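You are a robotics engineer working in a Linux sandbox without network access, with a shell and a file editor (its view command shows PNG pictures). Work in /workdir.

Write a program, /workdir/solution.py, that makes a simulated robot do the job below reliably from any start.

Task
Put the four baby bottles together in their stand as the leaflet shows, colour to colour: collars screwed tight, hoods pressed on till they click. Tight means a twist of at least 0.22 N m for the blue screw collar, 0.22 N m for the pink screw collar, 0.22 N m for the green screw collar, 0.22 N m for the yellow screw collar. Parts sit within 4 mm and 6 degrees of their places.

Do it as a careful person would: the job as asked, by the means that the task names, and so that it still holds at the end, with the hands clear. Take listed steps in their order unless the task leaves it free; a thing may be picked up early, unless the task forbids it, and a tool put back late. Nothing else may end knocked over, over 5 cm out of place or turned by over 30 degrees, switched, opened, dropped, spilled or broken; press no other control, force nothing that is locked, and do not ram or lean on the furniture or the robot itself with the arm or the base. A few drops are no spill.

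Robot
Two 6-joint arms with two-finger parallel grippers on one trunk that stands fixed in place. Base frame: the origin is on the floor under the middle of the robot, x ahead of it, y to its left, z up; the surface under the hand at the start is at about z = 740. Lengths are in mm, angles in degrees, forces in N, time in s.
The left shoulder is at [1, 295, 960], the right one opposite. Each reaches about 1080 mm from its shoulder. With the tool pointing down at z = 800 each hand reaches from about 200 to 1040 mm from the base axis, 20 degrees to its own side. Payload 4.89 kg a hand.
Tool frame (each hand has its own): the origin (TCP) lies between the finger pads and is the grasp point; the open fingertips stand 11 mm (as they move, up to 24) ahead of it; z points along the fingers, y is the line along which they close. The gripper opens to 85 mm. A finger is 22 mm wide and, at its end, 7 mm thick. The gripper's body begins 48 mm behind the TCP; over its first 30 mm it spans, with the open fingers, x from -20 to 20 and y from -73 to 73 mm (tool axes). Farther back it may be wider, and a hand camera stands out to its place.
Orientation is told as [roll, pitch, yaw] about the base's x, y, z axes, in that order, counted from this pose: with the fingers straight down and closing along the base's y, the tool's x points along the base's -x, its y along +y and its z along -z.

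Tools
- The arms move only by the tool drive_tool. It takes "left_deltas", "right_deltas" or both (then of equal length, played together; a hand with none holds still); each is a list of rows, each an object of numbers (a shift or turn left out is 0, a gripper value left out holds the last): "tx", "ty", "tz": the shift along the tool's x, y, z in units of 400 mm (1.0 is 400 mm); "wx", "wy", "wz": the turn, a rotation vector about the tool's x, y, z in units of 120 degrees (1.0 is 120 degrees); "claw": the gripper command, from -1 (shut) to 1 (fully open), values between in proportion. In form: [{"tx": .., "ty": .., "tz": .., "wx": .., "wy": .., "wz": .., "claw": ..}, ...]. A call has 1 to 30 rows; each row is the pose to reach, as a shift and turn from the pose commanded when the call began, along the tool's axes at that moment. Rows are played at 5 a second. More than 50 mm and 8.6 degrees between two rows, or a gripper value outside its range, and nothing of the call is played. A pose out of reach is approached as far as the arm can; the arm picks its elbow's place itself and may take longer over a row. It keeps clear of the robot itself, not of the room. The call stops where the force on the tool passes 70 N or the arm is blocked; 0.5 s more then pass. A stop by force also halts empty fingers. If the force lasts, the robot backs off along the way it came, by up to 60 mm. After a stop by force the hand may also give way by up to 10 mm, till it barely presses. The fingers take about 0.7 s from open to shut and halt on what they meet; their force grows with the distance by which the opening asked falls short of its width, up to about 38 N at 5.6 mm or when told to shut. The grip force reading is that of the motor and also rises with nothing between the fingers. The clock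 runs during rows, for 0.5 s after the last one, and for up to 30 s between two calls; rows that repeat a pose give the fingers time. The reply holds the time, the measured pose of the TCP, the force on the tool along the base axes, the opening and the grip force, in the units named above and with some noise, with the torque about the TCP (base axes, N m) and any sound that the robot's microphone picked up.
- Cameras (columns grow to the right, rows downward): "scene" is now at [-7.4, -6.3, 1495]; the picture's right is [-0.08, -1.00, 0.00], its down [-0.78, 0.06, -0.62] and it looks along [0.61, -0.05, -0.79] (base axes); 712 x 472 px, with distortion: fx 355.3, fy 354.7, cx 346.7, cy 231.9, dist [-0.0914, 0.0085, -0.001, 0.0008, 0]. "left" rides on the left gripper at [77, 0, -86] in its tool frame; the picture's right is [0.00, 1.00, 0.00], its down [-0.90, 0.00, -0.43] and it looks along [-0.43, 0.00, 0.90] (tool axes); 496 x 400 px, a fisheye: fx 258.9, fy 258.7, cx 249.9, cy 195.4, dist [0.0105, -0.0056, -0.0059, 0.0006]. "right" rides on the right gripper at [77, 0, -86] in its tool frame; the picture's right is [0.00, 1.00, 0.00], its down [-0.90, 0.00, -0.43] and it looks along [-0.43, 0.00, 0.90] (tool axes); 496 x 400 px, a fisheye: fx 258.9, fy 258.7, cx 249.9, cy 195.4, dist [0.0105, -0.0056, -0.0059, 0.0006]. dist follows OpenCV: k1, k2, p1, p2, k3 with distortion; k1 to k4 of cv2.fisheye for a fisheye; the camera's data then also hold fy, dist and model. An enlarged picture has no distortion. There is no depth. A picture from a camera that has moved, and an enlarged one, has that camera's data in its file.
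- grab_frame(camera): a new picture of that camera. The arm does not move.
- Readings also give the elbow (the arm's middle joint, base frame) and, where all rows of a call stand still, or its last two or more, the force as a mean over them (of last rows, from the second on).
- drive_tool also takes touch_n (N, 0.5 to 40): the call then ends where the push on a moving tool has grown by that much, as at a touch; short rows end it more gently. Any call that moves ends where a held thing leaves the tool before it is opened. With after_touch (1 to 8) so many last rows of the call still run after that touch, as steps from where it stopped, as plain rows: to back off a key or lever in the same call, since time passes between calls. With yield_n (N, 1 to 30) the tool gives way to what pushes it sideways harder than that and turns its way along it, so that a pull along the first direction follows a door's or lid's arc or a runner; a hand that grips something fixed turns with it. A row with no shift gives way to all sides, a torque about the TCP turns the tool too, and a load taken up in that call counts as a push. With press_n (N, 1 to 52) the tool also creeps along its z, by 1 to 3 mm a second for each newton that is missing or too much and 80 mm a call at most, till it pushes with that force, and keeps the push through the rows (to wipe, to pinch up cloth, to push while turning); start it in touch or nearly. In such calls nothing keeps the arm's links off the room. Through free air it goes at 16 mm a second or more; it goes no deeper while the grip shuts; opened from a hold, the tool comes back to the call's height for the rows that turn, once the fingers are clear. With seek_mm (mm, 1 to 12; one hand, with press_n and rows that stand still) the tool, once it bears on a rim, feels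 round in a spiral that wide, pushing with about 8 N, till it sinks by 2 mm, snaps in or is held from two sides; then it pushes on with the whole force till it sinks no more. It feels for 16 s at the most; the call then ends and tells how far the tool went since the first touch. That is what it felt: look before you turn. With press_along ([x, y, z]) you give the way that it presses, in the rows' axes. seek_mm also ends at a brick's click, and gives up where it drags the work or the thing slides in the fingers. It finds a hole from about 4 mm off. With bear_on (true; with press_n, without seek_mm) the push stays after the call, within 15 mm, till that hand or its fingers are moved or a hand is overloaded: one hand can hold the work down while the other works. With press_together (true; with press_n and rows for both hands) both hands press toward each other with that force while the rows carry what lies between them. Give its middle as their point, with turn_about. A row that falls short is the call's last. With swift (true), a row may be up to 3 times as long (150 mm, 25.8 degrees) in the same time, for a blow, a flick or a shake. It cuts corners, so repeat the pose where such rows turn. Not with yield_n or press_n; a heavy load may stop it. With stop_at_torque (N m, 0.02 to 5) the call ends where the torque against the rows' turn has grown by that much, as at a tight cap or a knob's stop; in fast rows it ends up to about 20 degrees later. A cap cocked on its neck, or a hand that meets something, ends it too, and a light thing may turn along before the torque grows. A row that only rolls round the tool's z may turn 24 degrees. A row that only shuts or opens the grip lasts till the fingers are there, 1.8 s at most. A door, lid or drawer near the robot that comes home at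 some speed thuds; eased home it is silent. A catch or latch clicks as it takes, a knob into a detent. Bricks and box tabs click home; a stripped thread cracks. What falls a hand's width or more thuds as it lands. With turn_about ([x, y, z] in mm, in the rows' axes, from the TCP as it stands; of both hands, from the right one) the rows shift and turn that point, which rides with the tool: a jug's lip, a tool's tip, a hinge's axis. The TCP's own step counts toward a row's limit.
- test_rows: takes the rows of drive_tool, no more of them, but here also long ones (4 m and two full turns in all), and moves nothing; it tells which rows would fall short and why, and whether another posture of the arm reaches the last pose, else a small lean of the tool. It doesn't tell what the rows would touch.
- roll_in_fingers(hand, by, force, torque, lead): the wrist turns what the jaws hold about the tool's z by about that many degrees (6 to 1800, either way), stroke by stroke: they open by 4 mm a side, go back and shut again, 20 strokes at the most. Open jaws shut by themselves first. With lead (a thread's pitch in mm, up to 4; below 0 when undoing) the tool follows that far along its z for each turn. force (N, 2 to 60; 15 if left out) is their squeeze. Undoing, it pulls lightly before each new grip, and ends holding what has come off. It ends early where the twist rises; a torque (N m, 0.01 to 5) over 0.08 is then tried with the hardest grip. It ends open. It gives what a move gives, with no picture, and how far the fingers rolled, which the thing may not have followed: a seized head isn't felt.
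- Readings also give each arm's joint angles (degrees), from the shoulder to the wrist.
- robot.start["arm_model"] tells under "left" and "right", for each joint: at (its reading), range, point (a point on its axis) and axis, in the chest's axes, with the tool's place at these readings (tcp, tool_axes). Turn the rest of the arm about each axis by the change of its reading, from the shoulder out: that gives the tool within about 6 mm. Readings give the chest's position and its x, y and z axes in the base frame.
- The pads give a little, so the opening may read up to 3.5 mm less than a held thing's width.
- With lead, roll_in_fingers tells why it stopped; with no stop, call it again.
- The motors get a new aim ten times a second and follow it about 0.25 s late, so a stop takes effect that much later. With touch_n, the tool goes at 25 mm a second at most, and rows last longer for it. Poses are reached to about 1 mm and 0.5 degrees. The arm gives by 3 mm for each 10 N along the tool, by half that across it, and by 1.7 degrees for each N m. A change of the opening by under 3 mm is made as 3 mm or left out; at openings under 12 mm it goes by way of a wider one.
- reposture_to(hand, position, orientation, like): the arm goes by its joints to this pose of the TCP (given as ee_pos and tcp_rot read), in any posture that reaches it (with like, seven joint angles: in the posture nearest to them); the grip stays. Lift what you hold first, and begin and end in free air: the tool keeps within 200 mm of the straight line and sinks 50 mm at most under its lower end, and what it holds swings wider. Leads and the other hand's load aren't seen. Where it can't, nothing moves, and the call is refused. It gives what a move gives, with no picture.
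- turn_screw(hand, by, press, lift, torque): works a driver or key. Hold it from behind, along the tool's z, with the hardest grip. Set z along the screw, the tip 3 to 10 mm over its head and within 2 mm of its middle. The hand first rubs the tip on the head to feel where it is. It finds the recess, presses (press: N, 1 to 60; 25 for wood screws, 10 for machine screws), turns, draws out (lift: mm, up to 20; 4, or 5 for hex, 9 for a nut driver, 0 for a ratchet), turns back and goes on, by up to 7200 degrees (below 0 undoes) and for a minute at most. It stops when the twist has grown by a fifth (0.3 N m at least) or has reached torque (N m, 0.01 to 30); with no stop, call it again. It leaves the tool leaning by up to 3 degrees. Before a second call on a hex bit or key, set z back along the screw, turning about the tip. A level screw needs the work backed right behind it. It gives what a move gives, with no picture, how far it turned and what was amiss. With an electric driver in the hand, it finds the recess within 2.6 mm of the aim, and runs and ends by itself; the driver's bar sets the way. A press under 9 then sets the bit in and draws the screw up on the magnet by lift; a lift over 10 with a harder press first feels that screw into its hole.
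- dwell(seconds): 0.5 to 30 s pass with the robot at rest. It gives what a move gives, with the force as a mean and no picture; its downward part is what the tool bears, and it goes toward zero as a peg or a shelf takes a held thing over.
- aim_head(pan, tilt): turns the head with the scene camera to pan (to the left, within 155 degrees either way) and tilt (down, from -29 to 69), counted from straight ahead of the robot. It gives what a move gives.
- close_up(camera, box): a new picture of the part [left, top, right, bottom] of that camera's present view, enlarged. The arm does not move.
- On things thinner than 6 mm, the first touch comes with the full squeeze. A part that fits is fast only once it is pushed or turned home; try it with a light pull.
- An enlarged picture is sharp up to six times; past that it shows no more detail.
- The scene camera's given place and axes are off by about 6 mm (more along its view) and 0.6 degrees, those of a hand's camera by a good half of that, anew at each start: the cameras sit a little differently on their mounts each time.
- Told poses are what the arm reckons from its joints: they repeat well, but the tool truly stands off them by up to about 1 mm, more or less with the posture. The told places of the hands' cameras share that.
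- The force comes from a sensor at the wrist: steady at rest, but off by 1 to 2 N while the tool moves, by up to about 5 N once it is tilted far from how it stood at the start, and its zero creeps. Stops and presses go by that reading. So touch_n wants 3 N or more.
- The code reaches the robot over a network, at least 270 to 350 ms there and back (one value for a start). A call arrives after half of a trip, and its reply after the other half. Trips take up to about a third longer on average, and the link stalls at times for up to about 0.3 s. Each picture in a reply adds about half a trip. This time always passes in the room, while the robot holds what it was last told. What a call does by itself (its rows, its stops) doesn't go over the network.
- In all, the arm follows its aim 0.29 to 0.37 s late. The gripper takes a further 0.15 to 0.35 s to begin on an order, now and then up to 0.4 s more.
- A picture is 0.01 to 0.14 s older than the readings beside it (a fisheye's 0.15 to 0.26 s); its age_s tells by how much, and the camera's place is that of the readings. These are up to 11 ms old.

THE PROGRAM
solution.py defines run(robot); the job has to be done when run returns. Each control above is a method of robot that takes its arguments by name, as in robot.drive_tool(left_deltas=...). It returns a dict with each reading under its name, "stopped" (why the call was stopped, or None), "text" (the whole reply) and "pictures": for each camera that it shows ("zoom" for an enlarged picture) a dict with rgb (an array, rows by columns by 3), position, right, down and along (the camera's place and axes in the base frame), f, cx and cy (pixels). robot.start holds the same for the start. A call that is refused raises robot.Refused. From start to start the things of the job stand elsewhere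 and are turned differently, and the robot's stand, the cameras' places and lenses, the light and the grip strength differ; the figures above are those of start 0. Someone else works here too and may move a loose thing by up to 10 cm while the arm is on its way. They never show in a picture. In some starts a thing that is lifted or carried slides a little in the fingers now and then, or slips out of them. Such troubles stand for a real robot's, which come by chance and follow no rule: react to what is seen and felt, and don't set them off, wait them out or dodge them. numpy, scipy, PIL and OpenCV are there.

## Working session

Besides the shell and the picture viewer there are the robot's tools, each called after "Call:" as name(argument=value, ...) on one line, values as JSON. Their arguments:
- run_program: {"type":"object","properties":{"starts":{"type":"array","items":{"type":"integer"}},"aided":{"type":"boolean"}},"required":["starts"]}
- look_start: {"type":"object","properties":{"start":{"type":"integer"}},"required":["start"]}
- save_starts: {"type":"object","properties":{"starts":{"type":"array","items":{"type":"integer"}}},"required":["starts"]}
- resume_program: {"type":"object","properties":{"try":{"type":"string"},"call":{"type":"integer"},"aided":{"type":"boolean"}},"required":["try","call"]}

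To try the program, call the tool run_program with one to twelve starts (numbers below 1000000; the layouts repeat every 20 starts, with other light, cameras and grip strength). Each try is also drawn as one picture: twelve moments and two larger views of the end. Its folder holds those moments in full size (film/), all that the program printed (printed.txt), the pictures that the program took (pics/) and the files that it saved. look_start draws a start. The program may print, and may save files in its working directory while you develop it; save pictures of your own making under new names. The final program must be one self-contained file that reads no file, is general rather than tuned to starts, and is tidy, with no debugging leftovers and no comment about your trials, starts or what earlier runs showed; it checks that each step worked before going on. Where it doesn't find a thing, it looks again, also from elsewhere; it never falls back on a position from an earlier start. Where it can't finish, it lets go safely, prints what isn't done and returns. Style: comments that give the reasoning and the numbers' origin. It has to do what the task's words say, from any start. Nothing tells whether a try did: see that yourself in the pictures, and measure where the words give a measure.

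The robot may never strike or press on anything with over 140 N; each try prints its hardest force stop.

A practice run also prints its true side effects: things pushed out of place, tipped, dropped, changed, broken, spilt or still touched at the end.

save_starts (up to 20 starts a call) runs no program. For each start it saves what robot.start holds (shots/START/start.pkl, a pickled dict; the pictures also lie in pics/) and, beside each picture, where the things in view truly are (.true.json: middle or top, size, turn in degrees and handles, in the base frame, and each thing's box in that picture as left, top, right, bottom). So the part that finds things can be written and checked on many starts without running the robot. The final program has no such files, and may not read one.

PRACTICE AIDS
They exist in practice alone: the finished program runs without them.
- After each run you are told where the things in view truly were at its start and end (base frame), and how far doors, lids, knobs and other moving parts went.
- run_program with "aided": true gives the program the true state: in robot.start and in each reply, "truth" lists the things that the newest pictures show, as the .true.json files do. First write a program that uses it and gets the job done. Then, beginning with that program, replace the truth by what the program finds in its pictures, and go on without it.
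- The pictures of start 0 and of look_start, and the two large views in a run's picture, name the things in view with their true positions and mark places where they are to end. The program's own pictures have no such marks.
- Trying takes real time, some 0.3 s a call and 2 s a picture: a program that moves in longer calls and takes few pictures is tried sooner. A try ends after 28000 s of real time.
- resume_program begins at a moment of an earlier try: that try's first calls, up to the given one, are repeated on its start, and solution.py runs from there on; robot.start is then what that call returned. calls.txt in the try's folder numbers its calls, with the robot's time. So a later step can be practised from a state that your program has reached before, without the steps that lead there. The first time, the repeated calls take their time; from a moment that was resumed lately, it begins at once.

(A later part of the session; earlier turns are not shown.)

```bash
cd /workdir; cat dev/src/a_base.py; cat dev/src/g_job.py
```

```text
"""Assemble four baby bottles in their stand: bottles, vents, teats, collars, hoods.

The head camera maps the table. Each hand's camera is calibrated on the stand and then
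measures every part before the grasp, in the fingers and on its seat. All parts are
round, so a pose is a point and an axis. Lengths are in mm, angles in degrees.
"""
import re
from collections import Counter
from dataclasses import dataclass, replace
from itertools import product

import cv2
import numpy as np
from scipy.optimize import least_squares
from scipy.spatial.distance import cdist
from scipy.spatial.transform import Rotation

UP = np.array([0.0, 0.0, 1.0])
AHEAD = np.array([1.0, 0.0, 0.0])
HANDS = ("left", "right")
COLOURS = ("blue", "pink", "green", "yellow")  # the rings' order along the stand (leaflet)
TABLE_Z = 740.0  # from the task; the stand's measured height corrects it
MAT = 7.0        # thickness of the mat
PLATE = 10.0     # thickness of the stand's plate, on which the bottles stand
PITCH = 78.0     # from ring to ring


def unit(v):
    return np.asarray(v, float) / (np.linalg.norm(v) + 1e-12)


def cross(a, b):
    return np.array([a[1] * b[2] - a[2] * b[1], a[2] * b[0] - a[0] * b[2], a[0] * b[1] - a[1] * b[0]])


def angle(a, b):
    return float(np.degrees(np.arccos(np.clip(unit(a) @ unit(b), -1, 1))))


def turn(vector):
    """Rotation matrix of a rotation vector given in degrees."""
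    return cv2.Rodrigues(np.radians(np.asarray(vector, float)))[0]


def turn_of(matrix):
    return np.degrees(Rotation.from_matrix(matrix).as_rotvec())


def swing(a, b):
    """The shortest rotation that takes direction a to direction b."""
    pivot = cross(a, b)
    return turn((unit(pivot) if np.linalg.norm(pivot) > 1e-9 else frame(a)[:, 0]) * angle(a, b))


def frame(z, x=None):
    """Axes (as columns) with the given z, and x as near to the given one as can be."""
    z = unit(z)
    if x is None:
        x = AHEAD if abs(z[0]) < 0.9 else UP
    x = unit(x - z * (x @ z))
    return np.column_stack([x, cross(z, x), z])


def leaning(tilt, heading):
    """The direction that leans from straight up by tilt, toward the compass heading."""
    t, h = np.radians([tilt, heading])
    return np.array([np.sin(t) * np.cos(h), np.sin(t) * np.sin(h), np.cos(t)])


SPOKES = np.array([unit(v) for v in product((-1, 0, 1), repeat=3) if any(v)])


def around(point, radius):
    """Points on a ball."""
    return point + radius * SPOKES


@dataclass
class Shape:
    """A turned part. Radii and heights were measured in enlarged side views of the parts."""
    pieces: list       # convex sections from the bottom up, each a list of (radius, height)
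    marks: tuple = ()  # circles that show as edges: (radius, height, slope of the surface there)
    hole: tuple = ()   # (radius seen from above, radius seen from below) of a through hole
    rests: tuple = ()  # tilts, other than upright, at which it can lie after a fall
    sunk: float = -1   # up to this height its edges do not show when it is in the stand
    plain: float = 1   # how well its edges show, against those of the other parts

    def __post_init__(self):
        self.outline = np.array([p for piece in self.pieces for p in piece], float)
        self.radius, self.height = self.outline.max(axis=0)
        # The cylinders (radius, from, to) that enclose the pieces.
        self.drums = np.array([(max(r for r, _ in piece), piece[0][1], piece[-1][1]) for piece in self.pieces])


SHAPES = {
    "ring": Shape([[(29, 0), (29, 22)]], marks=((29, 22, 0), (24.5, 19.3, 0)), hole=(25, 25), sunk=15),
    "bottle": Shape([[(20, 0), (24, 3.8), (24.2, 77.6), (20.8, 88)], [(17.2, 88.8), (17.4, 98.4), (16.9, 100)]],
                    marks=((14.1, 100, 0), (24.2, 71.3, 90), (24.1, 77.3, 85)), rests=(90,), sunk=30),
    "vent": Shape([[(12, 0), (13.4, 1.5), (13.4, 9)], [(16.9, 9), (16.9, 12.6)], [(9.4, 13), (9.2, 16), (7.7, 18)]],
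                  marks=((3.15, 18, 0), (12, 0, 180)), rests=(65, 145, 180), sunk=8.9),
    "teat": Shape([[(16.8, 0), (16.9, 2), (16, 3)], [(13.3, 3), (12.2, 10.4), (11.1, 17.6), (4.3, 24)],
                   [(4.3, 24), (5.6, 30.4), (4.7, 34), (2.5, 36)]], marks=((11.1, 17.6, 60),), rests=(110,)),
    "collar": Shape([[(23.5, 0), (24.1, 0.8), (24.1, 11.5), (23.5, 12)], [(21, 12), (21, 19.5), (19.5, 21)]],
                    marks=((13.5, 21, 0),), hole=(13.5, 18), rests=(90, 110, 180)),
    "hood": Shape([[(24.15, 0), (24, 28.6), (15, 44.5), (12, 46)]], marks=((13.4, 45.5, 20),),
                  rests=(90, 120, 180), plain=0.8),
}
# Height of each part's bottom over the stand's plate when it is just set on its seat.
SEAT = {"bottle": 0.0, "vent": 91.0, "teat": 104.0, "collar": 95.5, "hood": 103.0}


@dataclass(eq=False)
class Part:
    kind: str
    colour: str       # its class in the pictures: one of COLOURS, "white" or "amber"
    pos: np.ndarray   # the middle of its bottom
    axis: np.ndarray  # from its bottom to its top
    squash: tuple = (0.0, 0.0, 0.0)  # the direction in which fingers narrow it, times the share by which they do

    @property
    def shape(self):
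        return SHAPES[self.kind]

    @property
    def centre(self):
        return self.at(self.shape.height / 2)

    @property
    def tilt(self):
        return angle(self.axis, UP)

    @property
    def lowest(self):
        radius, height = self.shape.outline.T
        return self.pos[2] + np.min(height * self.axis[2] - radius * np.hypot(*self.axis[:2]))

    def at(self, height):
        return self.pos + height * self.axis

    def is_near(self, other):
        """Whether both may be one thing: two things keep farther apart."""
        return np.linalg.norm(self.centre - other.centre) < 20 + 0.2 * max(self.shape.height, other.shape.height)

    def moved(self, shift, rotation=np.eye(3)):
        return replace(self, pos=shift + rotation @ self.pos, axis=rotation @ self.axis)

    def turned(self, rotation):
        """The same part turned about its centre."""
        return self.moved(self.centre - rotation @ self.centre, rotation)

    def resting(self, xy, floor, axis):
        """The same part with this axis, its centre over xy and its lowest point on floor."""
        part = replace(self, pos=np.zeros(3), axis=axis)
        return part.moved(np.r_[xy[:2] - part.centre[:2], floor - part.lowest])

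    def circles(self, outline, count=64):
        """Points on the circles (radius, height) about its axis, one circle after the other."""
        phase = np.linspace(0, 2 * np.pi, count, endpoint=False)
        spokes = np.column_stack([np.cos(phase), np.sin(phase)]) @ frame(self.axis)[:, :2].T
        spokes -= np.outer(spokes @ unit(self.squash), self.squash)
        return np.concatenate([self.at(height) + radius * spokes for radius, height in outline])

    def __str__(self):
        return f"{self.colour} {self.kind}" if self.colour in COLOURS else self.kind


def new_part(kind, colour, pos=(0, 0, 0), axis=UP):
    colour = {"vent": "white", "teat": "amber"}.get(kind, colour)
    return Part(kind, colour, np.array(pos, float), axis)




# ---------------------------------------------------------------------------- the job

STEPS = ("bottle", "vent", "teat", "collar", "hood")  # the leaflet's order
SEEN = 0.42    # support from which a part counts as seen: in place it has 0.5 to 0.85
PLAIN = 0.52   # and from which no chance fit is to be feared
TWIST = 0.32   # N m: the 0.22 asked for, and several times the sensor's noise
THREAD = 3.0   # mm a turn; a collar runs down by two turns
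ACTIONS = 100  # at the most; the job takes 28 if nothing goes wrong
PATIENCE = 8   # mishaps in a row, after which the job is given up


class Job:
    def __init__(self, robot):
        self.bench = Bench()
        self.rig = Rig(robot, self.bench)
        self.planner = Planner(self.rig)
        self.doubted = {}    # by colour, a part that may or may not be on top of that stack
        self.askew = set()   # stacks whose top part has to be set on anew
        self.cocked = set()  # collars that have to be turned back first
        self.tight, self.clicked, self.pressed = set(), set(), Counter()

    # ------------------------------------------------------------------------ getting to know the place

    def prepare(self):
        rig, bench = self.rig, self.bench
        for hand in HANDS:  # up and back from the start, where nothing is in the way
            rig.follow(hand, sweep(hand, rig.pose(hand), PARK[hand]), WIDE)
        whole = self.overview()
        self.survey()
        sightings = self.sight_rings(rig.picture("scene", around(bench.plate.place(0, 0, TABLE_Z + 30), 190)))
        # Views from four sides tell a camera's error on its mount from the stand's place.
        for hand in HANDS:
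            for yaw, lean, distance in [(0, 0, 320), (100, 0, 220), (0, 20, 220), (-100, 0, 220)]:
                first = all(view.camera is not rig.cameras[hand] for view, *_ in sightings)
                point = np.r_[bench.plate.centre + [0, 50 * SIDE[hand]], TABLE_Z + 39]
                like = turn([0, 0, yaw - 25 * SIDE[hand]]) @ turn([0, -lean, 0]) @ DOWN
                try:
                    view = rig.look(hand, point, distance, 220 if first else 105, like, bench.seated)
                    if first:
                        bench.balance(view)
                        bench.find_stand(view)
                except Mishap as mishap:
                    print(f"Leaving out a view of the stand: {mishap}")
                    continue
                sightings += self.sight_rings(view)
                self.calibrate(sightings)
        bench.map_table(whole.locate())
        bench.loose = []

    def overview(self):
        """Map the table with the head, turning it if need be. Returns the picture."""
        for aim in (None, (0, 50), (0, 38), (25, 50), (-25, 50)):
            if aim:
                self.rig.aim_head(*aim)
            view = self.rig.picture("scene")
            view.camera.cast = guess_cast(view)
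            view.classify()
            try:
                self.bench.map_table(view)
                self.bench.balance(view)
                self.bench.find_stand(view)
                return view
            except Mishap as mishap:
                print(f"Looking again: {mishap}")
        raise NotDone("the table with the stand was not found")

    def sight_rings(self, view):
        """(view, ring's number, pixel of its top's centre) for each ring in plain view."""
        sightings = []
        for index, colour in enumerate(COLOURS):
            ring = self.bench.stacks[colour][0]
            support, ring = measure(ring, [view], (9, 9, 4), 1, 10, ring.shape.sunk)
            if support > SEEN + 0.1 and visible_edges(view, ring, -1)[-1] > 0.85:
                sightings.append((view, index, view.pixel(ring.at(ring.shape.height))))
        return sightings

    def calibrate(self, sightings):
        """Solve for the cameras' errors and the stand's place together."""
        cameras, plate = list(self.rig.cameras.values()), self.bench.plate
        spread = np.repeat([6, 0.6, 3.5, 0.35, 3.5, 0.35], 3)  # as the task gives them
        top = TABLE_Z + MAT + PLATE + SHAPES["ring"].height

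        def residuals(x):
            for camera, error in zip(cameras, x[:18].reshape(3, 6)):
                camera.error = error
            stand, misses = Patch(x[18:20], x[20], PLATE_HALF), [x[:18] / spread]
            for view, index, pixel in sightings:
                point = stand.place((index - 1.5) * PITCH, 0, top)
                misses.append((view.locate().pixel(point) - pixel) / max(0.4 * view.scale(point), 1))
            return np.concatenate(misses)

        x = least_squares(residuals, np.r_[(*(camera.error for camera in cameras), plate.centre, plate.heading)],
                          loss="soft_l1", f_scale=2).x
        residuals(x)
        self.bench.set_stand(Patch(x[18:20], x[20], PLATE_HALF))

    def survey(self):
        """Find the loose parts with the head, in two halves that overlap."""
        self.rig.park(*HANDS)
        mat = self.bench.mat
        for side in (1, -1):
            area = [mat.place(ahead, side * across, TABLE_Z + up) for across in (-70, mat.half[1] + 150)
                    for ahead, up in ((-mat.half[0] - 50, 0), (mat.half[0] + 220, 110))]
            self.bench.update(self.rig.picture("scene", np.array(area)))

    def free_parts(self, kind):
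        colours = (*self.lacking(kind), "white", "amber")
        return [part for part in self.bench.loose if part.kind == kind and part.colour in colours]

    def search(self, kind):
        """Look for missing parts with the hands' cameras, which see onto the stand and behind things."""
        rig, bench = self.rig, self.bench
        looks = [(bench.plate.place(0, 0, TABLE_Z + 70), lean) for lean in (40, -40)]
        looks += [(bench.table.place(*bench.table.half * [ahead, across], TABLE_Z + 20), 0)
                  for across, ahead in product((0, 0.6, -0.6), (0, -0.6, 0.5))]
        for point, lean in looks:
            if not bench.missing(kind):
                return
            like = turn([0, -lean, 0]) @ DOWN
            hands = [hand for hand in HANDS if rig.viewpoint(hand, point, 330, like, bench.seated)]
            if not hands:
                continue
            hand = nearer_hand(point, hands)
            view = rig.look(hand, point, 330, 210, like, bench.seated)
            for stray in bench.missing(kind) if lean else ():
                if found := self.spot(hand, view, stray, lambda centre: bench.plate.beyond(centre) < 25):
                    print(f"The {found} lies on the stand; taking it off.")
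                    bench.loose.append(found)
                    self.carry(self.pick(found, self.planner.move_away))
                    return
            bench.update(view)
        bench.refuted = []  # one of them may have been right after all

    def spot(self, hand, view, part, may_be):
        """Find this part lying anyhow, on other things too, with its centre where may_be allows; or None."""
        alike = [other for other in self.bench.seated + self.bench.loose
                 if other.colour == part.colour and other is not part]
        guesses = shortlist(tumbled(view, part, self.bench.fixtures(view, part.colour, alike), may_be), 8)
        fits = [discounted(*measure(guess, [self.close_view(hand, guess, border=18)], (10, 10, 10), 15, 8))
                for guess in guesses]
        # With so many poses to choose from, some fit by chance, so more proof is wanted.
        return best_of([(PLAIN, None), *fits])[1]

    # ------------------------------------------------------------------------ picking up

    def gauge(self, hand, rough):
        """Measure a loose part closely and put it in the list instead of the rough one."""
        bench, view = self.bench, self.close_view(hand, rough)

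        def tried(guess):
            return discounted(*measure(guess, [view], (8, 8, 3), 6 if guess.kind == "bottle" else 20, 6))
< truncated lines 325-501 >
...* UP), 7),
                                      line(pose.shifted(lift * UP), pose.shifted((rim + 7) * UP), 10)]))
            if self.lower(hand, pose):
                break
            rig.slide(hand, pose.shifted(lift * UP))
        else:
            raise Mishap(f"the {goal} does not go onto its seat")
        self.let_go(hand, goal)
        rig.slide(hand, rig.pose(hand).shifted(aside(rig.pose(hand), goal.pos) / 2))
        if not self.inspect(colour, hand, self.close_view(hand, goal)):
            raise Mishap(f"the {goal} is not on its seat")

    def inspect(self, colour, hand, view=None):
        """Returns whether the doubted part is on this stack, and notes if it sits askew."""
        rig, stack = self.rig, self.bench.stacks[colour]
        goal, below = self.planner.seat(self.doubted[colour], colour), stack[-1]
        like = rig.pose(hand).rot
        for yaw in (0, 90, -90):
            if yaw or view is None:
                view = rig.look(hand, goal.centre, 200, 75, turn(yaw * UP) @ like, stack)
            self.bench.hide_blockers(view, goal)
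            support, part = measure(goal, [view], (3, 3, 2), 10, 9, goal.shape.sunk)
            if support < SEEN + 0.1:
                raised = measure(goal.moved(8 * UP), [view], (7, 7, 6), 25, 15, goal.shape.sunk)
                support, part = best_of([(support, part), raised])
            # The part below shows better than this one only if it is bare, or else a ring.
            bare = measure(below, [view], (5, 5, 0.5), 1, 9, below.shape.sunk)[0]
            there = support > max(SEEN, bare - 0.1 * (below.kind == "ring"))
            if there or bare > SEEN + 0.1:
                break
        del self.doubted[colour]
        if not there:
            return False
        # The task allows 4 mm and 6 degrees; a part that has caught on a rim is off by more.
        off = part.at(GRASPS[goal.kind].height) - goal.at(GRASPS[goal.kind].height)
        if part.tilt > 7 or np.linalg.norm(off / [3.5, 3.5, 4.5]) > 1:
            print(f"The {goal} sits askew.")
            self.askew.add(colour)
            stack.append(part)
        else:
            stack.append(replace(goal, pos=np.r_[part.centre[:2], goal.pos[2]]))
        return True

    def carry(self, hop):
        if hop.final:
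            self.insert(hop)
        else:
            self.lay_down(hop.hand, hop)

    def advance(self, kind):
        """Carry one part of this kind to its seat, or one hop nearer, or a neighbour out of its way."""
        planner, colours = self.planner, self.lacking(kind)
        if not (parts := self.free_parts(kind)):
            raise Mishap(f"no {kind} is in view")
        # A lying bottle goes in with a tilted hand, best while the other rings are empty.
        lying = [part for part in parts if kind == "bottle" and part.tilt > 45]
        if hop := planner.route(lying, colours) or planner.route(parts, colours):
            part = self.find(hop.hand, hop.part, hop.pick)
            return self.carry(self.pick(part, lambda part: planner.route([part], [hop.colour])))
        # Seen from afar, it may only seem to be out of reach, or be no part at all.
        part, hand = parts[0], nearer_hand(parts[0].centre)
        if not self.rig.viewpoint(hand, part.centre, 260):
            raise self.bench.refute(part)
        part = self.find(hand, part, DOWN)
        if not planner.route([part], colours):
            self.make_room(part.centre, f"to take the {part}", part)
        return None

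    def make_room(self, point, purpose, spared=None):
        """Move away the loose part that is nearest to this point and can be taken."""
        for part in sorted(self.bench.loose, key=lambda part: np.linalg.norm(part.centre - point)):
            near = part is not spared and np.linalg.norm(part.centre - point) < 150
            if near and (hop := self.planner.move_away(part)):
                return self.carry(self.pick(self.find(hop.hand, part, hop.pick), self.planner.move_away))
        raise Mishap(f"there is no room {purpose}")

    def reseat(self, colour):
        """Lift the top part off this stack and set it on anew."""
        self.askew.remove(colour)
        part = self.doubted[colour] = self.bench.stacks[colour].pop()
        self.bench.loose.append(part)
        hop = self.pick(part, lambda part: self.planner.route([part], [colour]))
        del self.doubted[colour]
        self.carry(hop)

    # ------------------------------------------------------------------------ screwing and pressing

    def screw(self, colour):
        """One hand holds the bottle, which would spin in its ring; the other turns the collar."""
        rig, stack = self.rig, self.bench.stacks[colour]
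        upright = max(HANDS, key=lambda hand: -rig.pose(hand).rot[2, 2] - rig.pose(hand).pos[2] / 5000)
        plan = self.planner.clamp(colour, upright)
        if plan is None:
            self.make_room(stack[0].pos - 70 * AHEAD, f"to hold the {colour} bottle")
            return
        hand, rot, clamp = plan
        holder, held = other_hand(hand), in_hand(stack[-1], 0)
        if hand != upright:
            rig.park(hand, holder)
        self.planner.trying = hand, Pose(stack[-1].centre, rot)
        rig.travel(hand, pose_for(held, stack[-1], rot).backed(60), GRASPS["collar"].opening)
        self.check_top(colour, self.close_view(hand, stack[-1]))
        before = self.hold_bottle(holder, colour, clamp)
        self.check_top(colour, self.close_view(hand, stack[-1]))
        pose = pose_for(held, stack[-1], rot)
        rig.slide(hand, pose.backed(40))
        if rig.feel(hand, pose, 5) > 3:
            raise Mishap(f"the fingers met something on the way to the {colour} collar")
        if colour in self.cocked:  # turned back, it can drop into its thread
            rig.call("roll_in_fingers", hand=hand, by=-270, force=30)
        for _ in range(3):
            rig.call("roll_in_fingers", hand=hand, by=760, force=30, torque=0.26, lead=THREAD)
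            if (twist := self.pull_tight(hand)) >= TWIST:
                break
        rig.grip(hand, GRASPS["collar"].opening)
        rig.grip(holder, GRASPS["bottle"].opening)
        rig.slide(hand, rig.pose(hand).backed(65))
        rig.slide(holder, rig.pose(holder).backed(90))
        # A collar that has jammed on its thread takes a twist too, but stays high or leans.
        home = replace(before, pos=np.r_[before.pos[:2], stack[0].pos[2] + SEAT["collar"] - 2 * THREAD], axis=UP)
        _, collar = measure(home, [self.close_view(holder, home)], (1.5, 1.5, 3), 4, 8)
        down = collar.pos[2] < home.pos[2] + THREAD and collar.tilt < 4.5
        stack[-1] = replace(stack[-1], pos=np.r_[stack[-1].centre[:2], (home if down else collar).pos[2]], axis=UP)
        if not down:
            self.cocked.add(colour)
        if not down or twist < TWIST:
            raise Mishap(f"the {colour} collar is not down and tight")
        print(f"The {colour} collar is tight at {twist:.2f} N m.")
        self.tight.add(colour)

    def hold_bottle(self, hand, colour, pose):
        """Grip this bottle from the front. Returns its collar, as measured from there."""
        rig, collar = self.rig, self.bench.stacks[colour][-1]
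        self.planner.trying = hand, pose
        rig.travel(hand, pose.backed(90), GRASPS["bottle"].opening)
        # From the side, the camera sees well how high the collar is, and how far to the left.
        _, collar = measure(collar, [self.close_view(hand, collar)], (1.5, 1.5, 3), 2, 7)
        pose = pose.shifted(pose.rot[:, 1] * ((collar.centre - pose.pos) @ pose.rot[:, 1]))
        if rig.feel(hand, pose, 5) > 3:
            raise Mishap(f"the hand met something on the way to the {colour} bottle")
        rig.grip(hand, SHUT)
        if abs(rig.gap(hand) - GRASPS["bottle"].width) > 3:
            raise Mishap(f"the fingers did not get the {colour} bottle")
        return collar

    def pull_tight(self, hand):
        """Turn on in small steps, reading the twist at rest after each. Returns the last one."""
        rig = self.rig
        rig.grip(hand, GRASPS["collar"].opening - 4)
        if abs(roll := Posture(hand, stacked([rig.pose(hand)])).roll[0]) > 100:
            rig.slide(hand, Pose(rig.pose(hand).pos, rig.pose(hand).rot @ turn((np.sign(roll) * 100 - roll) * UP)))

        def torque():
            return np.mean([rig.call("dwell", seconds=0.5)[f"{hand}_wrist_torque"][2] for _ in range(2)])

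        zero, twist, step = torque(), 0.0, 2.0
        rig.grip(hand, SHUT)
        for _ in range(10):
            rig.call("drive_tool", **{f"{hand}_deltas": [{"wz": step * share / 120} for share in (0.5, 1)]})
            twist = torque() - zero
            if twist >= TWIST:
                break
            # The twist grows by 0.025 N m a degree once the collar bears on the teat.
            step = np.clip((TWIST - twist) / 0.025, 1.5, 5)
        return twist

    def press(self, colour):
        """Push the hood home with the shut fingertips, and listen for its click."""
        rig, stack = self.rig, self.bench.stacks[colour]
        hood = stack[-1]
        ways = self.planner.holds(hood, both_hands([0]))
        if not ways:
            raise Mishap(f"no hand gets over the {hood}")
        hand, _ = min(ways, key=lambda way: np.linalg.norm(rig.pose(way[0]).pos - hood.pos))
        rot = swing(rig.pose(hand).rot[:, 2], -UP) @ rig.pose(hand).rot
        if Posture(hand, stacked([Pose(hood.at(90), rot)])).spare[0] < 3:
            rot = ways[hand, 0][1]
        top = Pose(hood.at(hood.shape.height + fingertip(SHUT)), rot)
        rig.park(other_hand(hand))
        rig.travel(hand, top.backed(14))
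        self.check_top(colour, self.close_view(hand, hood))
        top.pos[:2] = stack[-1].centre[:2]
        rig.grip(hand, SHUT)
        snaps = rig.snaps
        rig.feel(hand, top.backed(-2), 4)
        for force in (26, 34, 44):  # a push fit takes 24 N at the most
            if rig.snaps == snaps:
                rig.call("drive_tool", **{f"{hand}_deltas": [{}] * 4}, press_n=force)
        self.pressed[colour] += 1
        if rig.snaps > snaps:
            self.clicked.add(colour)
        rig.slide(hand, top.backed(35))
        if colour not in self.clicked:
            self.doubted[colour] = stack.pop()
            raise Mishap(f"the {hood} did not click")

    # ------------------------------------------------------------------------ the whole

    def withdraw(self):
        """Get both hands out of wherever they are, keeping hold only of what they carry."""
        rig = self.rig
        rig.call("dwell", seconds=1.5)  # whatever fell comes to rest
        for hand in sorted(HANDS, key=lambda hand: rig.pose(hand).rot[2, 2]):
            if not rig.is_holding(hand):
                rig.held[hand] = None
            elif rig.held[hand] is None:
                rig.grip(hand, min(rig.gap(hand) + 12, WIDE))
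            pose = rig.pose(hand)
            if np.linalg.norm(pose.pos - PARK[hand].pos) > 10 and pose.pos[2] < CLUTTER + 70:
                rig.drive(hand, line(pose, pose.shifted(40 * UP) if rig.held[hand] else pose.backed(60), 20))

    def recover(self):
        """After a mishap: look at everything afresh, and put down what is still held."""
        rig, bench = self.rig, self.bench
        self.withdraw()
        rig.park(*HANDS)
        plate = bench.plate
        bench.find_stand(rig.picture("scene", around(plate.place(0, 0, TABLE_Z + 30), 330)))
        if np.linalg.norm(bench.plate.corners(0) - plate.corners(0), axis=1).max() < 15:
            bench.set_stand(plate)  # it has not moved, and was known better
        bench.loose = [part for part in bench.loose if not any(
            part.is_near(self.planner.seat(doubted, colour)) for colour, doubted in self.doubted.items())]
        for hand in HANDS:
            if rig.held[hand]:
                self.survey()
                self.lay_down(hand)
        while self.doubted:
            colour = min(self.doubted)
            self.inspect(colour, nearer_hand(bench.stacks[colour][0].pos))
        self.survey()
        # What has fallen may lie in the way of the next part, so it is sought at once.
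        self.search(next(filter(self.lacking, STEPS), STEPS[-1]))

    def lacking(self, kind):
        return [colour for colour in COLOURS if kind not in [part.kind for part in self.bench.stacks.get(colour, ())]]

    def next_action(self):
        """What is to be done next, as (method, its argument); None at the end."""
        for colour in self.askew:
            return self.reseat, colour
        for kind in STEPS:
            for colour in COLOURS if kind == "hood" else ():
                if colour not in self.tight:
                    return self.screw, colour
                if colour not in (*self.lacking("hood"), *self.clicked) and self.pressed[colour] < 3:
                    return self.press, colour
            if self.lacking(kind):
                return self.advance, kind
        return None

    def assemble(self):
        self.prepare()
        mishaps, step, upset = 0, None, False
        for _ in range(ACTIONS):
            try:
                if upset:
                    self.recover()
                    upset = False
                if (action := self.next_action()) is None:
                    return self.rig.park(*HANDS)
                method, argument = action
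                if argument in STEPS and argument != step:
                    step = argument
                    print(f"{self.rig.reading['t']:.0f} s: the {step}s")
                    self.survey()
                method(argument)
                mishaps = 0
            except (Mishap, self.rig.robot.Refused) as mishap:
                print(f"{self.rig.reading['t']:.0f} s: {mishap}")
                self.planner.avoid_last()
                mishaps, upset = mishaps + 1, True
                if mishaps > PATIENCE:
                    raise NotDone(str(mishap)) from mishap
        raise NotDone("too much has had to be done over")

    def undone(self):
        missing = [f"{colour} {kind} not in place" for kind in STEPS for colour in self.lacking(kind)]
        missing += [f"{colour} collar not tight" for colour in COLOURS if colour not in self.tight]
        return missing + [f"{colour} hood not clicked" for colour in COLOURS if colour not in self.clicked]


def run(robot):
    job = Job(robot)
    try:
        job.assemble()
    except (NotDone, Mishap, robot.Refused) as reason:
        print(f"Stopping: {reason}")
        try:
            job.withdraw()
            for hand in HANDS:
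                if job.rig.held[hand] is not None:
                    job.lay_down(hand)
            job.rig.park(*HANDS)
        except (NotDone, Mishap, robot.Refused) as further:
            print(f"Could not clear the hands: {further}")
    print("Not done: " + "; ".join(job.undone()) if job.undone() else "All four bottles are assembled.")
```

```bash
cd /workdir; sed -n 145,335p dev/src/g_job.py
```

```text
    # ------------------------------------------------------------------------ picking up

    def gauge(self, hand, rough):
        """Measure a loose part closely and put it in the list instead of the rough one."""
        bench, view = self.bench, self.close_view(hand, rough)

        def tried(guess):
            return discounted(*measure(guess, [view], (8, 8, 3), 6 if guess.kind == "bottle" else 20, 6))

        bench.hide_blockers(view, rough)
        support, part = tried(rough)
        if support < PLAIN + 0.08 or rough.tilt > 45:
            options = candidates(view, rough.colour, [rough.kind], bench.floor, np.zeros_like(view.hidden), 1)
            options = [(quality, guess) for quality, guess in options if guess.is_near(rough)]
            guesses = {*shortlist(options, 6), *(guess for _, guess in options if guess.tilt < 1)}
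            support, part = best_of([(support, part), *map(tried, guesses)])
        if support < SEEN + 0.06:
            view = self.close_view(hand, rough, border=45)
            if found := self.spot(hand, view, rough, lambda centre: np.linalg.norm(centre - rough.centre) < 70):
                part = found
            elif support < SEEN:
                raise bench.refute(rough)
            view = self.close_view(hand, part)
        bench.loose.remove(rough)
        # What it rests on tells its height better than its size in the picture does.
        floors = {bench.floor(point) for point in around(part.centre, 12 if part.tilt < 4 else 30)}
        floor = min(floors, key=lambda level: abs(level - part.lowest))
        if abs(floor - part.lowest) < 6:
            flat = part.tilt < 4 or (part.kind == "bottle" and abs(part.tilt - 90) < 6)
            axis = part.axis if not flat else UP if part.tilt < 4 else unit(part.axis * [1, 1, 0])
            part = measure(part.resting(part.centre, floor, axis), [view], (4, 4, 0.3), 0.5 if flat else 3, 5)[1]
        bench.loose.append(part)
        return part

    def find(self, hand, part, like):
        """Look down on the part and its neighbours, with the tool turned about as `like`, and measure it."""
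        self.planner.trying = hand, Pose(part.centre, like)
        self.bench.update(self.rig.look(hand, part.centre, 260, 150, like, [part]))
        alike = [other for other in self.bench.loose if (other.kind, other.colour) == (part.kind, part.colour)]
        rough = min(alike, key=lambda other: np.linalg.norm(other.centre - part.centre), default=None)
        if rough is None or np.linalg.norm(rough.centre - part.centre) > 45:
            raise self.bench.refute(part)
        return self.gauge(hand, rough)

    def close_view(self, hand, *parts, border=9):
        return self.rig.picture(hand, np.vstack([
            part.circles([(r + border, z + k * border / 2) for r, z in part.shape.outline for k in (-1, 1)], 8)
            for part in parts]))

    def pick(self, part, plan):
        """Take up a measured part by the hop that plan(part) gives. Returns that hop."""
        rig = self.rig
        for attempt in range(1, 5):
            hop = plan(part)
            if hop is None:
                raise Mishap(f"there is no way to take the {part}")
            hand, grasp, held = hop.hand, grasp_of(part, hop.slant), in_hand(part, hop.slant)
            self.planner.trying = hand, Pose(part.centre, hop.pick)
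            rig.park(other_hand(hand))
            rig.travel(hand, pose_for(held, part, hop.pick).backed(stand_off(part)), grasp.opening)
            part, before = self.gauge(hand, part), part
            if angle(part.axis, before.axis) < 5 * attempt and np.linalg.norm(part.centre - before.centre) < 4:
                break
        else:
            raise Mishap(f"the {part} looks different each time")
        pose = pose_for(held, part, hop.pick)
        rig.slide(hand, pose.backed(stand_off(part) - 8))
        if rig.feel(hand, pose, 5) > 2.5:
            raise Mishap(f"the fingers met something on the way to the {part}")
        held = rig.pose(hand).to_tool(part)
        rig.grip(hand, grasp.squeeze)
        self.bench.loose.remove(part)
        if not (rig.is_holding(hand) and grasp.width - 5 < rig.gap(hand) < 2 * part.shape.radius + 2.5):
            raise Mishap(f"the fingers did not get the {part}")
        # The pads have brought it into the middle between them.
        rig.held[hand] = held.moved([0, -held.at(grasp.height)[1], 0])
        rig.slide(hand, rig.pose(hand).shifted(self.planner.lift(part) * UP))
        return hop

    # ------------------------------------------------------------------------ putting down

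    def check_held(self, hand, view):
        """Measure the part in the fingers. Returns how far (mm) it has slid, or inf if it is not seen."""
        rig, pose = self.rig, self.rig.pose(hand)
        prior = pose.to_base(rig.held[hand])
        if not rig.is_holding(hand):
            raise Mishap(f"the {prior} has left the fingers")
        grasp = GRASPS[prior.kind]
        shown = replace(prior, squash=grasp.squash * pose.rot[:, 1])
        firm, free = measure(shown, [view], (0.7, 0.7, 0.7), 1.5, 1.5), measure(shown, [view], (3, 3, 4), 8, 7)
        if max(firm[0], free[0]) < PLAIN:  # it may have sunk far between the pads
            guesses = [shown.moved(-drop * UP) for drop in np.arange(8, prior.shape.height - grasp.height, 8)]
            free = best_of([free] + [measure(guess, [view], (1.5, 1.5, 4), 6, 5) for guess in guesses])
        if max(firm[0], free[0]) < SEEN:  # or swung round
            pivot = prior.at(grasp.height)
            swings = [turn(degrees * pose.rot[:, 1]) for degrees in range(-60, 61, 20)]
            guesses = [shown.moved(pivot - swung @ pivot - 6 * UP, swung) for swung in swings]
            free = best_of([free] + [measure(guess, [view], (5, 5, 5), 8, 12) for guess in guesses])
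        # The fingers hide much of it, so the pose from the grasp stands unless the picture is plain.
        support, part = free if free[0] > firm[0] + 0.06 else firm
        if support < SEEN - 0.05:
            return np.inf
        rig.held[hand] = pose.to_tool(replace(part, squash=prior.squash))
        return max(np.linalg.norm(part.at(height) - prior.at(height)) for height in (0, part.shape.height))

    def check_top(self, colour, view):
        """Measure the top part of this stack anew, if enough of it shows."""
        stack = self.bench.stacks[colour]
        top, fast = stack[-1], len(stack) == 1 or colour in self.tight
        self.bench.hide_blockers(view, top)
        if visible_edges(view, top, top.shape.sunk)[-1] < 0.3:
            return
        support, part = measure(top, [view], (3, 3, 0.5), 1, 7, top.shape.sunk)
        if support < SEEN:
            support, part = measure(top, [view], (8, 8, 0.5), 1, 15, top.shape.sunk)
        # What is fast cannot have been knocked off, so less proof is needed of it.
        if support < (SEEN - 0.1 if fast else SEEN):
            if not fast:
                self.doubted[colour] = stack.pop()
            raise Mishap(f"the {top} is not where it was in the stand")
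        stack[-1] = part

    def let_go(self, hand, part):
        rig = self.rig
        rig.grip(hand, max(GRASPS[part.kind].opening, rig.gap(hand) + 8))
        rig.held[hand] = None
        rig.slide(hand, rig.pose(hand).backed(stand_off(part)))

    def lay_down(self, hand, hop=None):
        """Put the held part on the mat: as the hop has it, or else wherever it can go."""
        rig = self.rig
        for _ in range(3):
            hop = hop or self.planner.set_down(hand)
            goal, lift = hop.goal, self.planner.lift(hop.goal)
            self.planner.trying = hand, Pose(goal.centre, hop.place)
            rig.travel(hand, pose_for(rig.held[hand], goal, hop.place).shifted(lift * UP))
            view = self.close_view(hand, rig.pose(hand).to_base(rig.held[hand]), border=25)
            # If it is not seen, it is set down by feel alone.
            if not 8 < self.check_held(hand, view) < np.inf:
                break
            hop = None
        else:
            raise Mishap(f"the {goal} does not keep still in the fingers")
        pose = pose_for(rig.held[hand], goal, hop.place)
        rig.slide(hand, pose.shifted((lift - 8) * UP))
        rig.feel(hand, pose, 5)
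        self.let_go(hand, goal)
        # A part that was let go leaning counts as upright till it has been looked at.
        settled = goal if goal.kind == "bottle" else goal.resting(goal.centre, TABLE_Z + MAT, UP)
        self.bench.loose.append(settled)

    def lower(self, hand, pose):
        """Feel down to pose, giving way to a rim that pushes from the side. Returns whether it got there."""
        free = self.rig.force(hand)
        for force in (7, 10, 12):
            # A part that has caught on a rim stays at least 5 mm short.
            if self.rig.feel(hand, pose, force) < 3:
                return True
            push = (self.rig.force(hand) - free) * [1, 1, 0]
            pose = pose.shifted(unit(push) * min(0.5 * np.linalg.norm(push), 1.2))
        return False

    def insert(self, hop):
        """Set the held part on its seat, let go and see that it sits."""
        rig, hand, goal, colour = self.rig, hop.hand, hop.goal, hop.colour
        grasp, stack, lift = GRASPS[goal.kind], self.bench.stacks[colour], self.planner.lift(goal)
        self.planner.trying = hand, Pose(goal.centre, hop.place)
        self.doubted[colour] = goal  # should it slip out, it may land on its seat
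        for _ in range(3):
            over = pose_for(rig.held[hand], goal, hop.place).shifted(lift * UP)
            rig.travel(hand, over.shifted(aside(over, goal.pos)))
            view = self.close_view(hand, rig.pose(hand).to_base(rig.held[hand]), stack[-1])
            slid = self.check_held(hand, view)
            held, meant = rig.held[hand], in_hand(goal, hop.slant)
            if (slid == np.inf or angle(held.axis, meant.axis) > 14
                    or np.linalg.norm(held.at(grasp.height) - meant.at(grasp.height)) > goal.shape.height / 6 + 2):
                print(f"The {goal} has slid in the fingers; setting it down to take it anew.")
                del self.doubted[colour]
                return self.lay_down(hand)
            view.paint_part(view.hidden, rig.pose(hand).to_base(held), grow=1.5)
            self.check_top(colour, view)
            goal = self.planner.seat(goal, colour)
            pose = pose_for(held, goal, hop.place).shifted(grasp.drop * UP)
            rim = stack[-1].at(stack[-1].shape.height)[2] - goal.pos[2]
            rig.follow(hand, stacked([line(rig.pose(hand), pose.shifted(lift * UP), 7),
                                      line(pose.shifted(lift * UP), pose.shifted((rim + 7) * UP), 10)]))
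            if self.lower(hand, pose):
                break
            rig.slide(hand, pose.shifted(lift * UP))
        else:
```

```bash
cd /workdir; cat dev/src/d_bench.py
```

```text
# ---------------------------------------------------------------------------- the table

CELL = 4.0  # of the maps seen from above
GRID = np.stack(np.meshgrid(np.arange(100, 1500, CELL), np.arange(-1100, 1100, CELL), indexing="ij"), axis=-1)
MAT_HALF, PLATE_HALF = (180.0, 410.0), (158.0, 44.0)
# The leaflet is an A3 board that leans back by 29 degrees, so its top is 144 behind its foot.
LEAFLET_WIDTH, LEAFLET_BACK, LEAFLET_HEIGHT = 420.0, 144.0, 260.0


class Mishap(Exception):
    """Something is not as expected; look afresh and try again."""


class NotDone(Exception):
    """The job cannot be finished."""


class Patch:
    """A rectangle on the level; heading is that of its first axis."""

    def __init__(self, centre, heading, half):
        self.centre, self.heading, self.half = np.array(centre[:2], float), heading, np.array(half, float)
        self.axes = turn(heading * UP)[:2, :2]

    def local(self, points):
        return (points[..., :2] - self.centre) @ self.axes

    def place(self, along, across, z):
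        return np.r_[self.centre + self.axes @ [along, across], z]

    def beyond(self, points):
        """How far the points lie outside; negative inside."""
        return (np.abs(self.local(points)) - self.half).max(axis=-1)

    def corners(self, z, grow=0.0):
        return np.array([self.place(*((self.half + grow) * sign), z) for sign in product((-1, 1), repeat=2)])


def from_above(view, mask, z):
    """Map of a mask, for things at the level z."""
    pixels = view.pixel(np.dstack([GRID, np.full(GRID.shape[:2], z)]))
    return view.sample(np.float32(mask) * (view.hidden == 0), pixels)


def largest(mask, gaps, thin):
    """The largest region of a map, with gaps closed and thin parts cut off (sizes in mm)."""
    mask = np.uint8(mask)
    for operation, size in ((cv2.MORPH_CLOSE, gaps), (cv2.MORPH_OPEN, thin)):
        mask = cv2.morphologyEx(mask, operation, np.ones((2 * round(size / CELL / 2) + 1,) * 2))
    count, regions, boxes, _ = cv2.connectedComponentsWithStats(mask)
    if count < 2:
        raise Mishap("the table or the leaflet is not in view")
    return regions == 1 + np.argmax(boxes[1:, 4])


def guess_cast(view):
    """The colour cast that puts most pixels on mat, wood and white at once."""
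    chroma = view.chroma[(view.value > 50) & (view.hidden == 0)] + view.camera.cast
    counts = np.histogram2d(*chroma.T, bins=200, range=[[-1, 1], [-1, 1]])[0]
    counts = cv2.GaussianBlur(counts, (0, 0), 3)
    anchors = [np.round(np.mean(PALETTE[name], axis=0) * 100).astype(int) + 70 for name in ("mat", "wood", "white")]
    score = np.prod([counts[a:a + 61, b:b + 61] for a, b in anchors], axis=0)
    return (np.array(np.unravel_index(score.argmax(), score.shape)) - 30) / 100


class Bench:
    """All that is known of the table and the things on it."""

    def __init__(self):
        self.table = self.mat = self.leaflet = self.plate = None
        self.loose = []
        self.refuted = []  # parts that a closer look did not find where they seemed to be
        self.stacks = {}  # for each colour its ring and the parts that sit in it so far

    def map_table(self, view):
        """Find the mat, the table and the leaflet in a picture of the whole table."""
        # Things on the mat may cut its picture to pieces, so it is first sought as a whole.
        mat = cv2.morphologyEx(from_above(view, view.has("mat"), TABLE_Z + MAT).round(), cv2.MORPH_OPEN, np.ones((7, 7)))
        cover = cv2.blur(mat, tuple(int(2 * half / CELL) for half in MAT_HALF[::-1]), borderType=cv2.BORDER_CONSTANT)
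        if cover.max() < 0.4:
            raise Mishap("the mat is not in view")
        rough = Patch(GRID[cover > 0.98 * cover.max()].mean(axis=0), 0, MAT_HALF)
        centre, size, heading = cv2.minAreaRect(np.float32(GRID[(mat > 0) & (rough.beyond(GRID) < 25)]))
        heading = (heading + 45) % 90 - 45
        self.mat = Patch(centre, heading, (min(size) / 2 + CELL / 2, max(size) / 2 + CELL / 2))
        local = self.mat.local(GRID)
        wood = from_above(view, view.has("wood"), TABLE_Z) > 0.5
        top = largest((wood | (self.mat.beyond(GRID) < 0)) & (local[..., 0] > -self.mat.half[0] - 60), 12, 30)
        # Things hide bits of the table's edges, so each is taken where most rows end. The
        # mat lies in the middle of its width, and the right edge is the clear one.
        ahead, across = (np.ma.array(local[..., axis], mask=~top) for axis in (0, 1))
        near = np.percentile(ahead.min(axis=0).compressed(), 25)
        far = np.percentile(ahead.max(axis=0).compressed(), 75)
        right = np.percentile(across.min(axis=1).compressed(), 25)
        self.table = Patch(self.mat.place((near + far) / 2, 0, 0), heading, ((far - near) / 2, -right))
        self.find_leaflet(view)

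    def find_leaflet(self, view):
        """Fit the board's foot and lower sides to the big white patch behind the mat."""
        white = from_above(view, view.has("white"), TABLE_Z) > 0.5
        board = largest(white & (self.table.beyond(GRID) < -20) & (self.mat.beyond(GRID) > -10), 28, 80)
        # Things in front of it notch its foot, so the foot is no farther than its nearest bits.
        foot = np.array([np.percentile(GRID[board][:, 0], 2), GRID[board][:, 1].mean()])
        shifts = np.array(list(product(np.arange(-45, 46, 3), np.arange(-60, 61, 3), [0])))[:, None]
        slope = unit([LEAFLET_BACK, 0, LEAFLET_HEIGHT])

        def border(inset):
            half = LEAFLET_WIDTH / 2 - inset
            return np.array([inset * slope + [0, y, 0] for y in np.linspace(-200, 200, 40)]
                            + [up * slope + [0, y, 0] for y in (-half, half) for up in range(10, 130, 8)])

        best = -2.0, None
        for heading in range(-15, 16):
            rotation = turn(heading * UP)
            inside, outside = (view.sample(view.has("white"), view.pixel(
                np.r_[foot, TABLE_Z] + shifts + border(inset) @ rotation.T)).mean(axis=1) for inset in (4, -4))
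            score = inside - outside
            if score.max() > best[0]:
                centre = foot + (shifts[score.argmax(), 0] + rotation[:, 0] * LEAFLET_BACK / 2)[:2]
                best = score.max(), Patch(centre, heading, (LEAFLET_BACK / 2, LEAFLET_WIDTH / 2))
        self.leaflet = best[1]

    def balance(self, view):
        """Take the camera's colour cast from the mat."""
        on_mat = GRID[self.mat.beyond(GRID) < -15]
        pixels = view.pixel(np.column_stack([on_mat, np.full(len(on_mat), TABLE_Z + MAT)]))
        pixels = pixels[~view.is_hidden(pixels) & (view.sample(view.value, pixels) > 35)]
        if len(pixels) > 200:
            view.camera.cast += np.median(view.sample(view.chroma, pixels), axis=0) - MAT_CHROMA
            view.classify()

    def find_stand(self, view):
        """Find the white plate with its four rings, empty or full."""
        floor = TABLE_Z + MAT + PLATE
        plain = from_above(view, view.has("white") - view.has("mat") - view.has("wood"), floor - 3)
        offsets = CELL * np.moveaxis(np.mgrid[-45:46, -45:46], 0, -1)
        spoke = np.linalg.norm(offsets, axis=-1)

        def contrast(image, inner, outer):
            return cv2.filter2D(image, -1, np.float32(inner / inner.sum() - outer / outer.sum()))

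        rings = [contrast(from_above(view, view.has(colour), floor + 20), abs(spoke - 26) < 4, abs(spoke - 39) < 4)
                 for colour in COLOURS]
        best, on_table = (0.0, None), self.table.beyond(GRID) < 0
        for heading in range(0, 180, 2):
            # The plate's border tells where it is, the rings' colours which way round.
            beyond = Patch((0, 0), heading, PLATE_HALF).beyond(offsets)
            border = contrast(plain, abs(beyond + 5) < 5, abs(beyond - 5) < 5)
            for way in (heading, heading + 180):
                step = leaning(90, way)[:2] * PITCH / CELL
                score = on_table * (border + 0.2 * sum(
                    np.roll(ring, np.round((1.5 - k) * step).astype(int), (0, 1)) for k, ring in enumerate(rings)))
                if score.max() > best[0]:
                    best = score.max(), Patch(GRID.reshape(-1, 2)[score.argmax()], way, PLATE_HALF)
        if best[0] < 0.8:  # of 2.8
            raise Mishap("the stand is not in view")
        self.set_stand(best[1])

    def set_stand(self, plate):
        """Put the stand there, with all that sits in it."""
        self.plate = plate
        for index, colour in enumerate(COLOURS):
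            ring = new_part("ring", colour, plate.place((index - 1.5) * PITCH, 0, TABLE_Z + MAT + PLATE))
            stack = self.stacks.get(colour, [ring])
            self.stacks[colour] = [part.moved(ring.pos - stack[0].pos) for part in stack]

    def floor(self, point):
        """The height on which a thing at this place rests."""
        if self.plate.beyond(point) < 0:
            return TABLE_Z + MAT + PLATE
        return TABLE_Z + (MAT if self.mat.beyond(point) < 0 else 0)

    @property
    def seated(self):
        return [part for stack in self.stacks.values() for part in stack]

    def wanted(self, colour):
        """The kinds of the parts in this colour class that are not in the stand yet."""
        kinds = {"white": ["vent"] * 4, "amber": ["teat"] * 4}.get(colour, ["bottle", "collar", "hood"])
        return list((Counter(kinds) - Counter(part.kind for part in self.seated if part.colour == colour)).elements())

    def missing(self, kind):
        """A part of this kind for each colour class that has one neither in the stand nor known to be loose."""
        known = Counter((part.kind, part.colour) for part in self.loose)
        return [new_part(kind, colour) for colour in (*COLOURS, "amber", "white")
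                if self.wanted(colour).count(kind) > known[kind, colour]]

    def refute(self, part):
        """Note that this part is not there. Returns the mishap to raise."""
        self.loose = [other for other in self.loose if other is not part]
        self.refuted.append(part)
        return Mishap(f"the {part} is not where it was")

    def fixtures(self, view, colour, parts):
        """Where the picture shows these parts, or fixed things that may have this colour."""
        mask = np.ones_like(view.hidden)
        view.paint_block(mask, self.table.corners(TABLE_Z, -4), 0)
        foot = self.leaflet.corners(TABLE_Z, 5)
        view.paint_block(mask, np.vstack([foot, foot[2:] + (LEAFLET_HEIGHT + 10) * UP]))
        if colour == "white":
            view.paint_block(mask, np.vstack([self.plate.corners(TABLE_Z + MAT + k * PLATE, 4) for k in (0, 1)]))
        for part in parts:
            view.paint_part(mask, part, grow=3)
        return mask

    def update(self, view):
        """Bring the list of loose parts into line with this picture."""
        covered = np.zeros_like(view.hidden)  # by the parts found so far
        plain = view.has("mat") + view.has("wood") + view.has("white") > 0
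        # The rims of clear parts look white or amber, so those classes come last.
        for colour in (*COLOURS, "amber", "white"):
            ignore = self.fixtures(view, colour, self.seated) | (0 if colour in COLOURS else covered)
            blind = view.hidden | ignore | ~(plain | (view.has(colour) > 0))
            known = [part for part in self.loose if part.colour == colour]
            in_sight = [part for part in known if view.sample(
                blind, view.pixel(part.circles(part.shape.outline, 12)), 1, cv2.INTER_NEAREST).mean() < 0.25]
            wanted, found = self.wanted(colour), []

            def merit(option):
                """A large part explains more; one that was refuted, or is known to lie elsewhere, is unlikely."""
                quality, part = option
                quality -= 0.2 * sum(old.colour == colour and old.is_near(part) for old in self.refuted)
                quality -= self.table.beyond(part.centre) > 0
                if any(old.kind == part.kind and old.is_near(part) for old in known):
                    quality += 0.15
                elif sum(old.kind == part.kind and old not in in_sight for old in known) >= wanted.count(part.kind):
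                    quality -= 0.2
                return (quality - 0.38) * (part.shape.height + 40)

            while options := candidates(view, colour, set(wanted), self.floor, ignore):
                best = max(options, key=merit)
                if merit(best) < 0:
                    break
                found.append(best[1])
                wanted.remove(best[1].kind)
                for mask in (ignore, covered):
                    view.paint_part(mask, best[1], grow=2)
            gone = in_sight + [old for old in known if old.kind not in self.wanted(colour)
                               or any(old.is_near(new) for new in found)]
            self.loose = [part for part in self.loose if part not in gone] + found

    def hide_blockers(self, view, part):
        """Mark in the view the other things that stand between the camera and the part."""
        rays = np.linspace(view.eye, part.circles(part.shape.outline, 8), 40)
        for other in self.loose + self.seated:
            if np.linalg.norm((other.centre - part.centre)[:2]) > 25 and distance_to(other, rays, 0).min() < 1:
                view.paint_part(view.hidden, other, grow=1.5)

    def clearance(self, centres, radii, skip=()):
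        """For each pose, how far its balls stay from (the floor, all else)."""
        z = centres[..., 2]
        # The mat's edge is known to a few mm only, and a guarded move can feel it.
        floor = TABLE_Z + MAT * (self.mat.beyond(centres) < -8)
        beside = np.maximum(self.table.beyond(centres) - 40, 0)
        # Walls rise at the table's far and right edges. The beam that carries the arms
        # reaches to x = 135 and z = 810; the head's mast stands on it.
        walls = np.min(self.table.half - self.table.local(centres) * [1, -1], axis=-1)
        trunk = np.minimum(np.maximum(centres[..., 0] - 135, z - 810), np.linalg.norm(centres[..., :2], axis=-1) - 35)
        back, side = np.moveaxis(self.leaflet.local(centres), -1, 0)
        face = (z - TABLE_Z) * LEAFLET_BACK - (back + LEAFLET_BACK / 2) * LEAFLET_HEIGHT
        leaflet = np.max([face / np.hypot(LEAFLET_BACK, LEAFLET_HEIGHT), np.abs(side) - self.leaflet.half[1],
                          z - TABLE_Z - LEAFLET_HEIGHT, back - LEAFLET_BACK], axis=0) - 5
        plate = np.maximum(self.plate.beyond(centres), z - TABLE_Z - MAT - PLATE)
        ground = np.minimum(np.maximum(z - floor, beside), plate) - radii
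        room = (np.min([walls, trunk, leaflet], axis=0) - radii).min(axis=1)
        for part in self.loose + self.seated:
            if part not in skip:
                room = np.minimum(room, distance_to(part, centres, radii))
        return ground.min(axis=1), room


def distance_to(part, centres, radii):
    """For each pose, how far its balls stay from the part; at most 60 is told."""
    out = centres - part.pos
    height = out @ part.axis
    square = np.einsum("ijk,ijk->ij", out, out)
    near = square < (part.shape.height + part.shape.radius + 60 + radii) ** 2
    height, spoke = height[near], np.sqrt(np.maximum(square[near] - height[near] ** 2, 0))
    gaps = np.full(near.shape, np.inf)
    for radius, low, high in part.shape.drums:
        side, end = spoke - radius, np.maximum(low - height, height - high)
        gap = np.hypot(np.maximum(side, 0), np.maximum(end, 0)) + np.minimum(np.maximum(side, end), 0)
        gaps[near] = np.minimum(gaps[near], gap)
    return np.minimum((gaps - radii).min(axis=1), 60)


def hide_balls(view, centres, radii):
    """Mark where these balls of the robot cover the picture."""
    for centre, radius in zip(centres, radii):
        if (centre - view.eye) @ view.axes[:, 2] > radius + 5:
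            view.paint(view.hidden, around(centre, 1.06 * radius))
```

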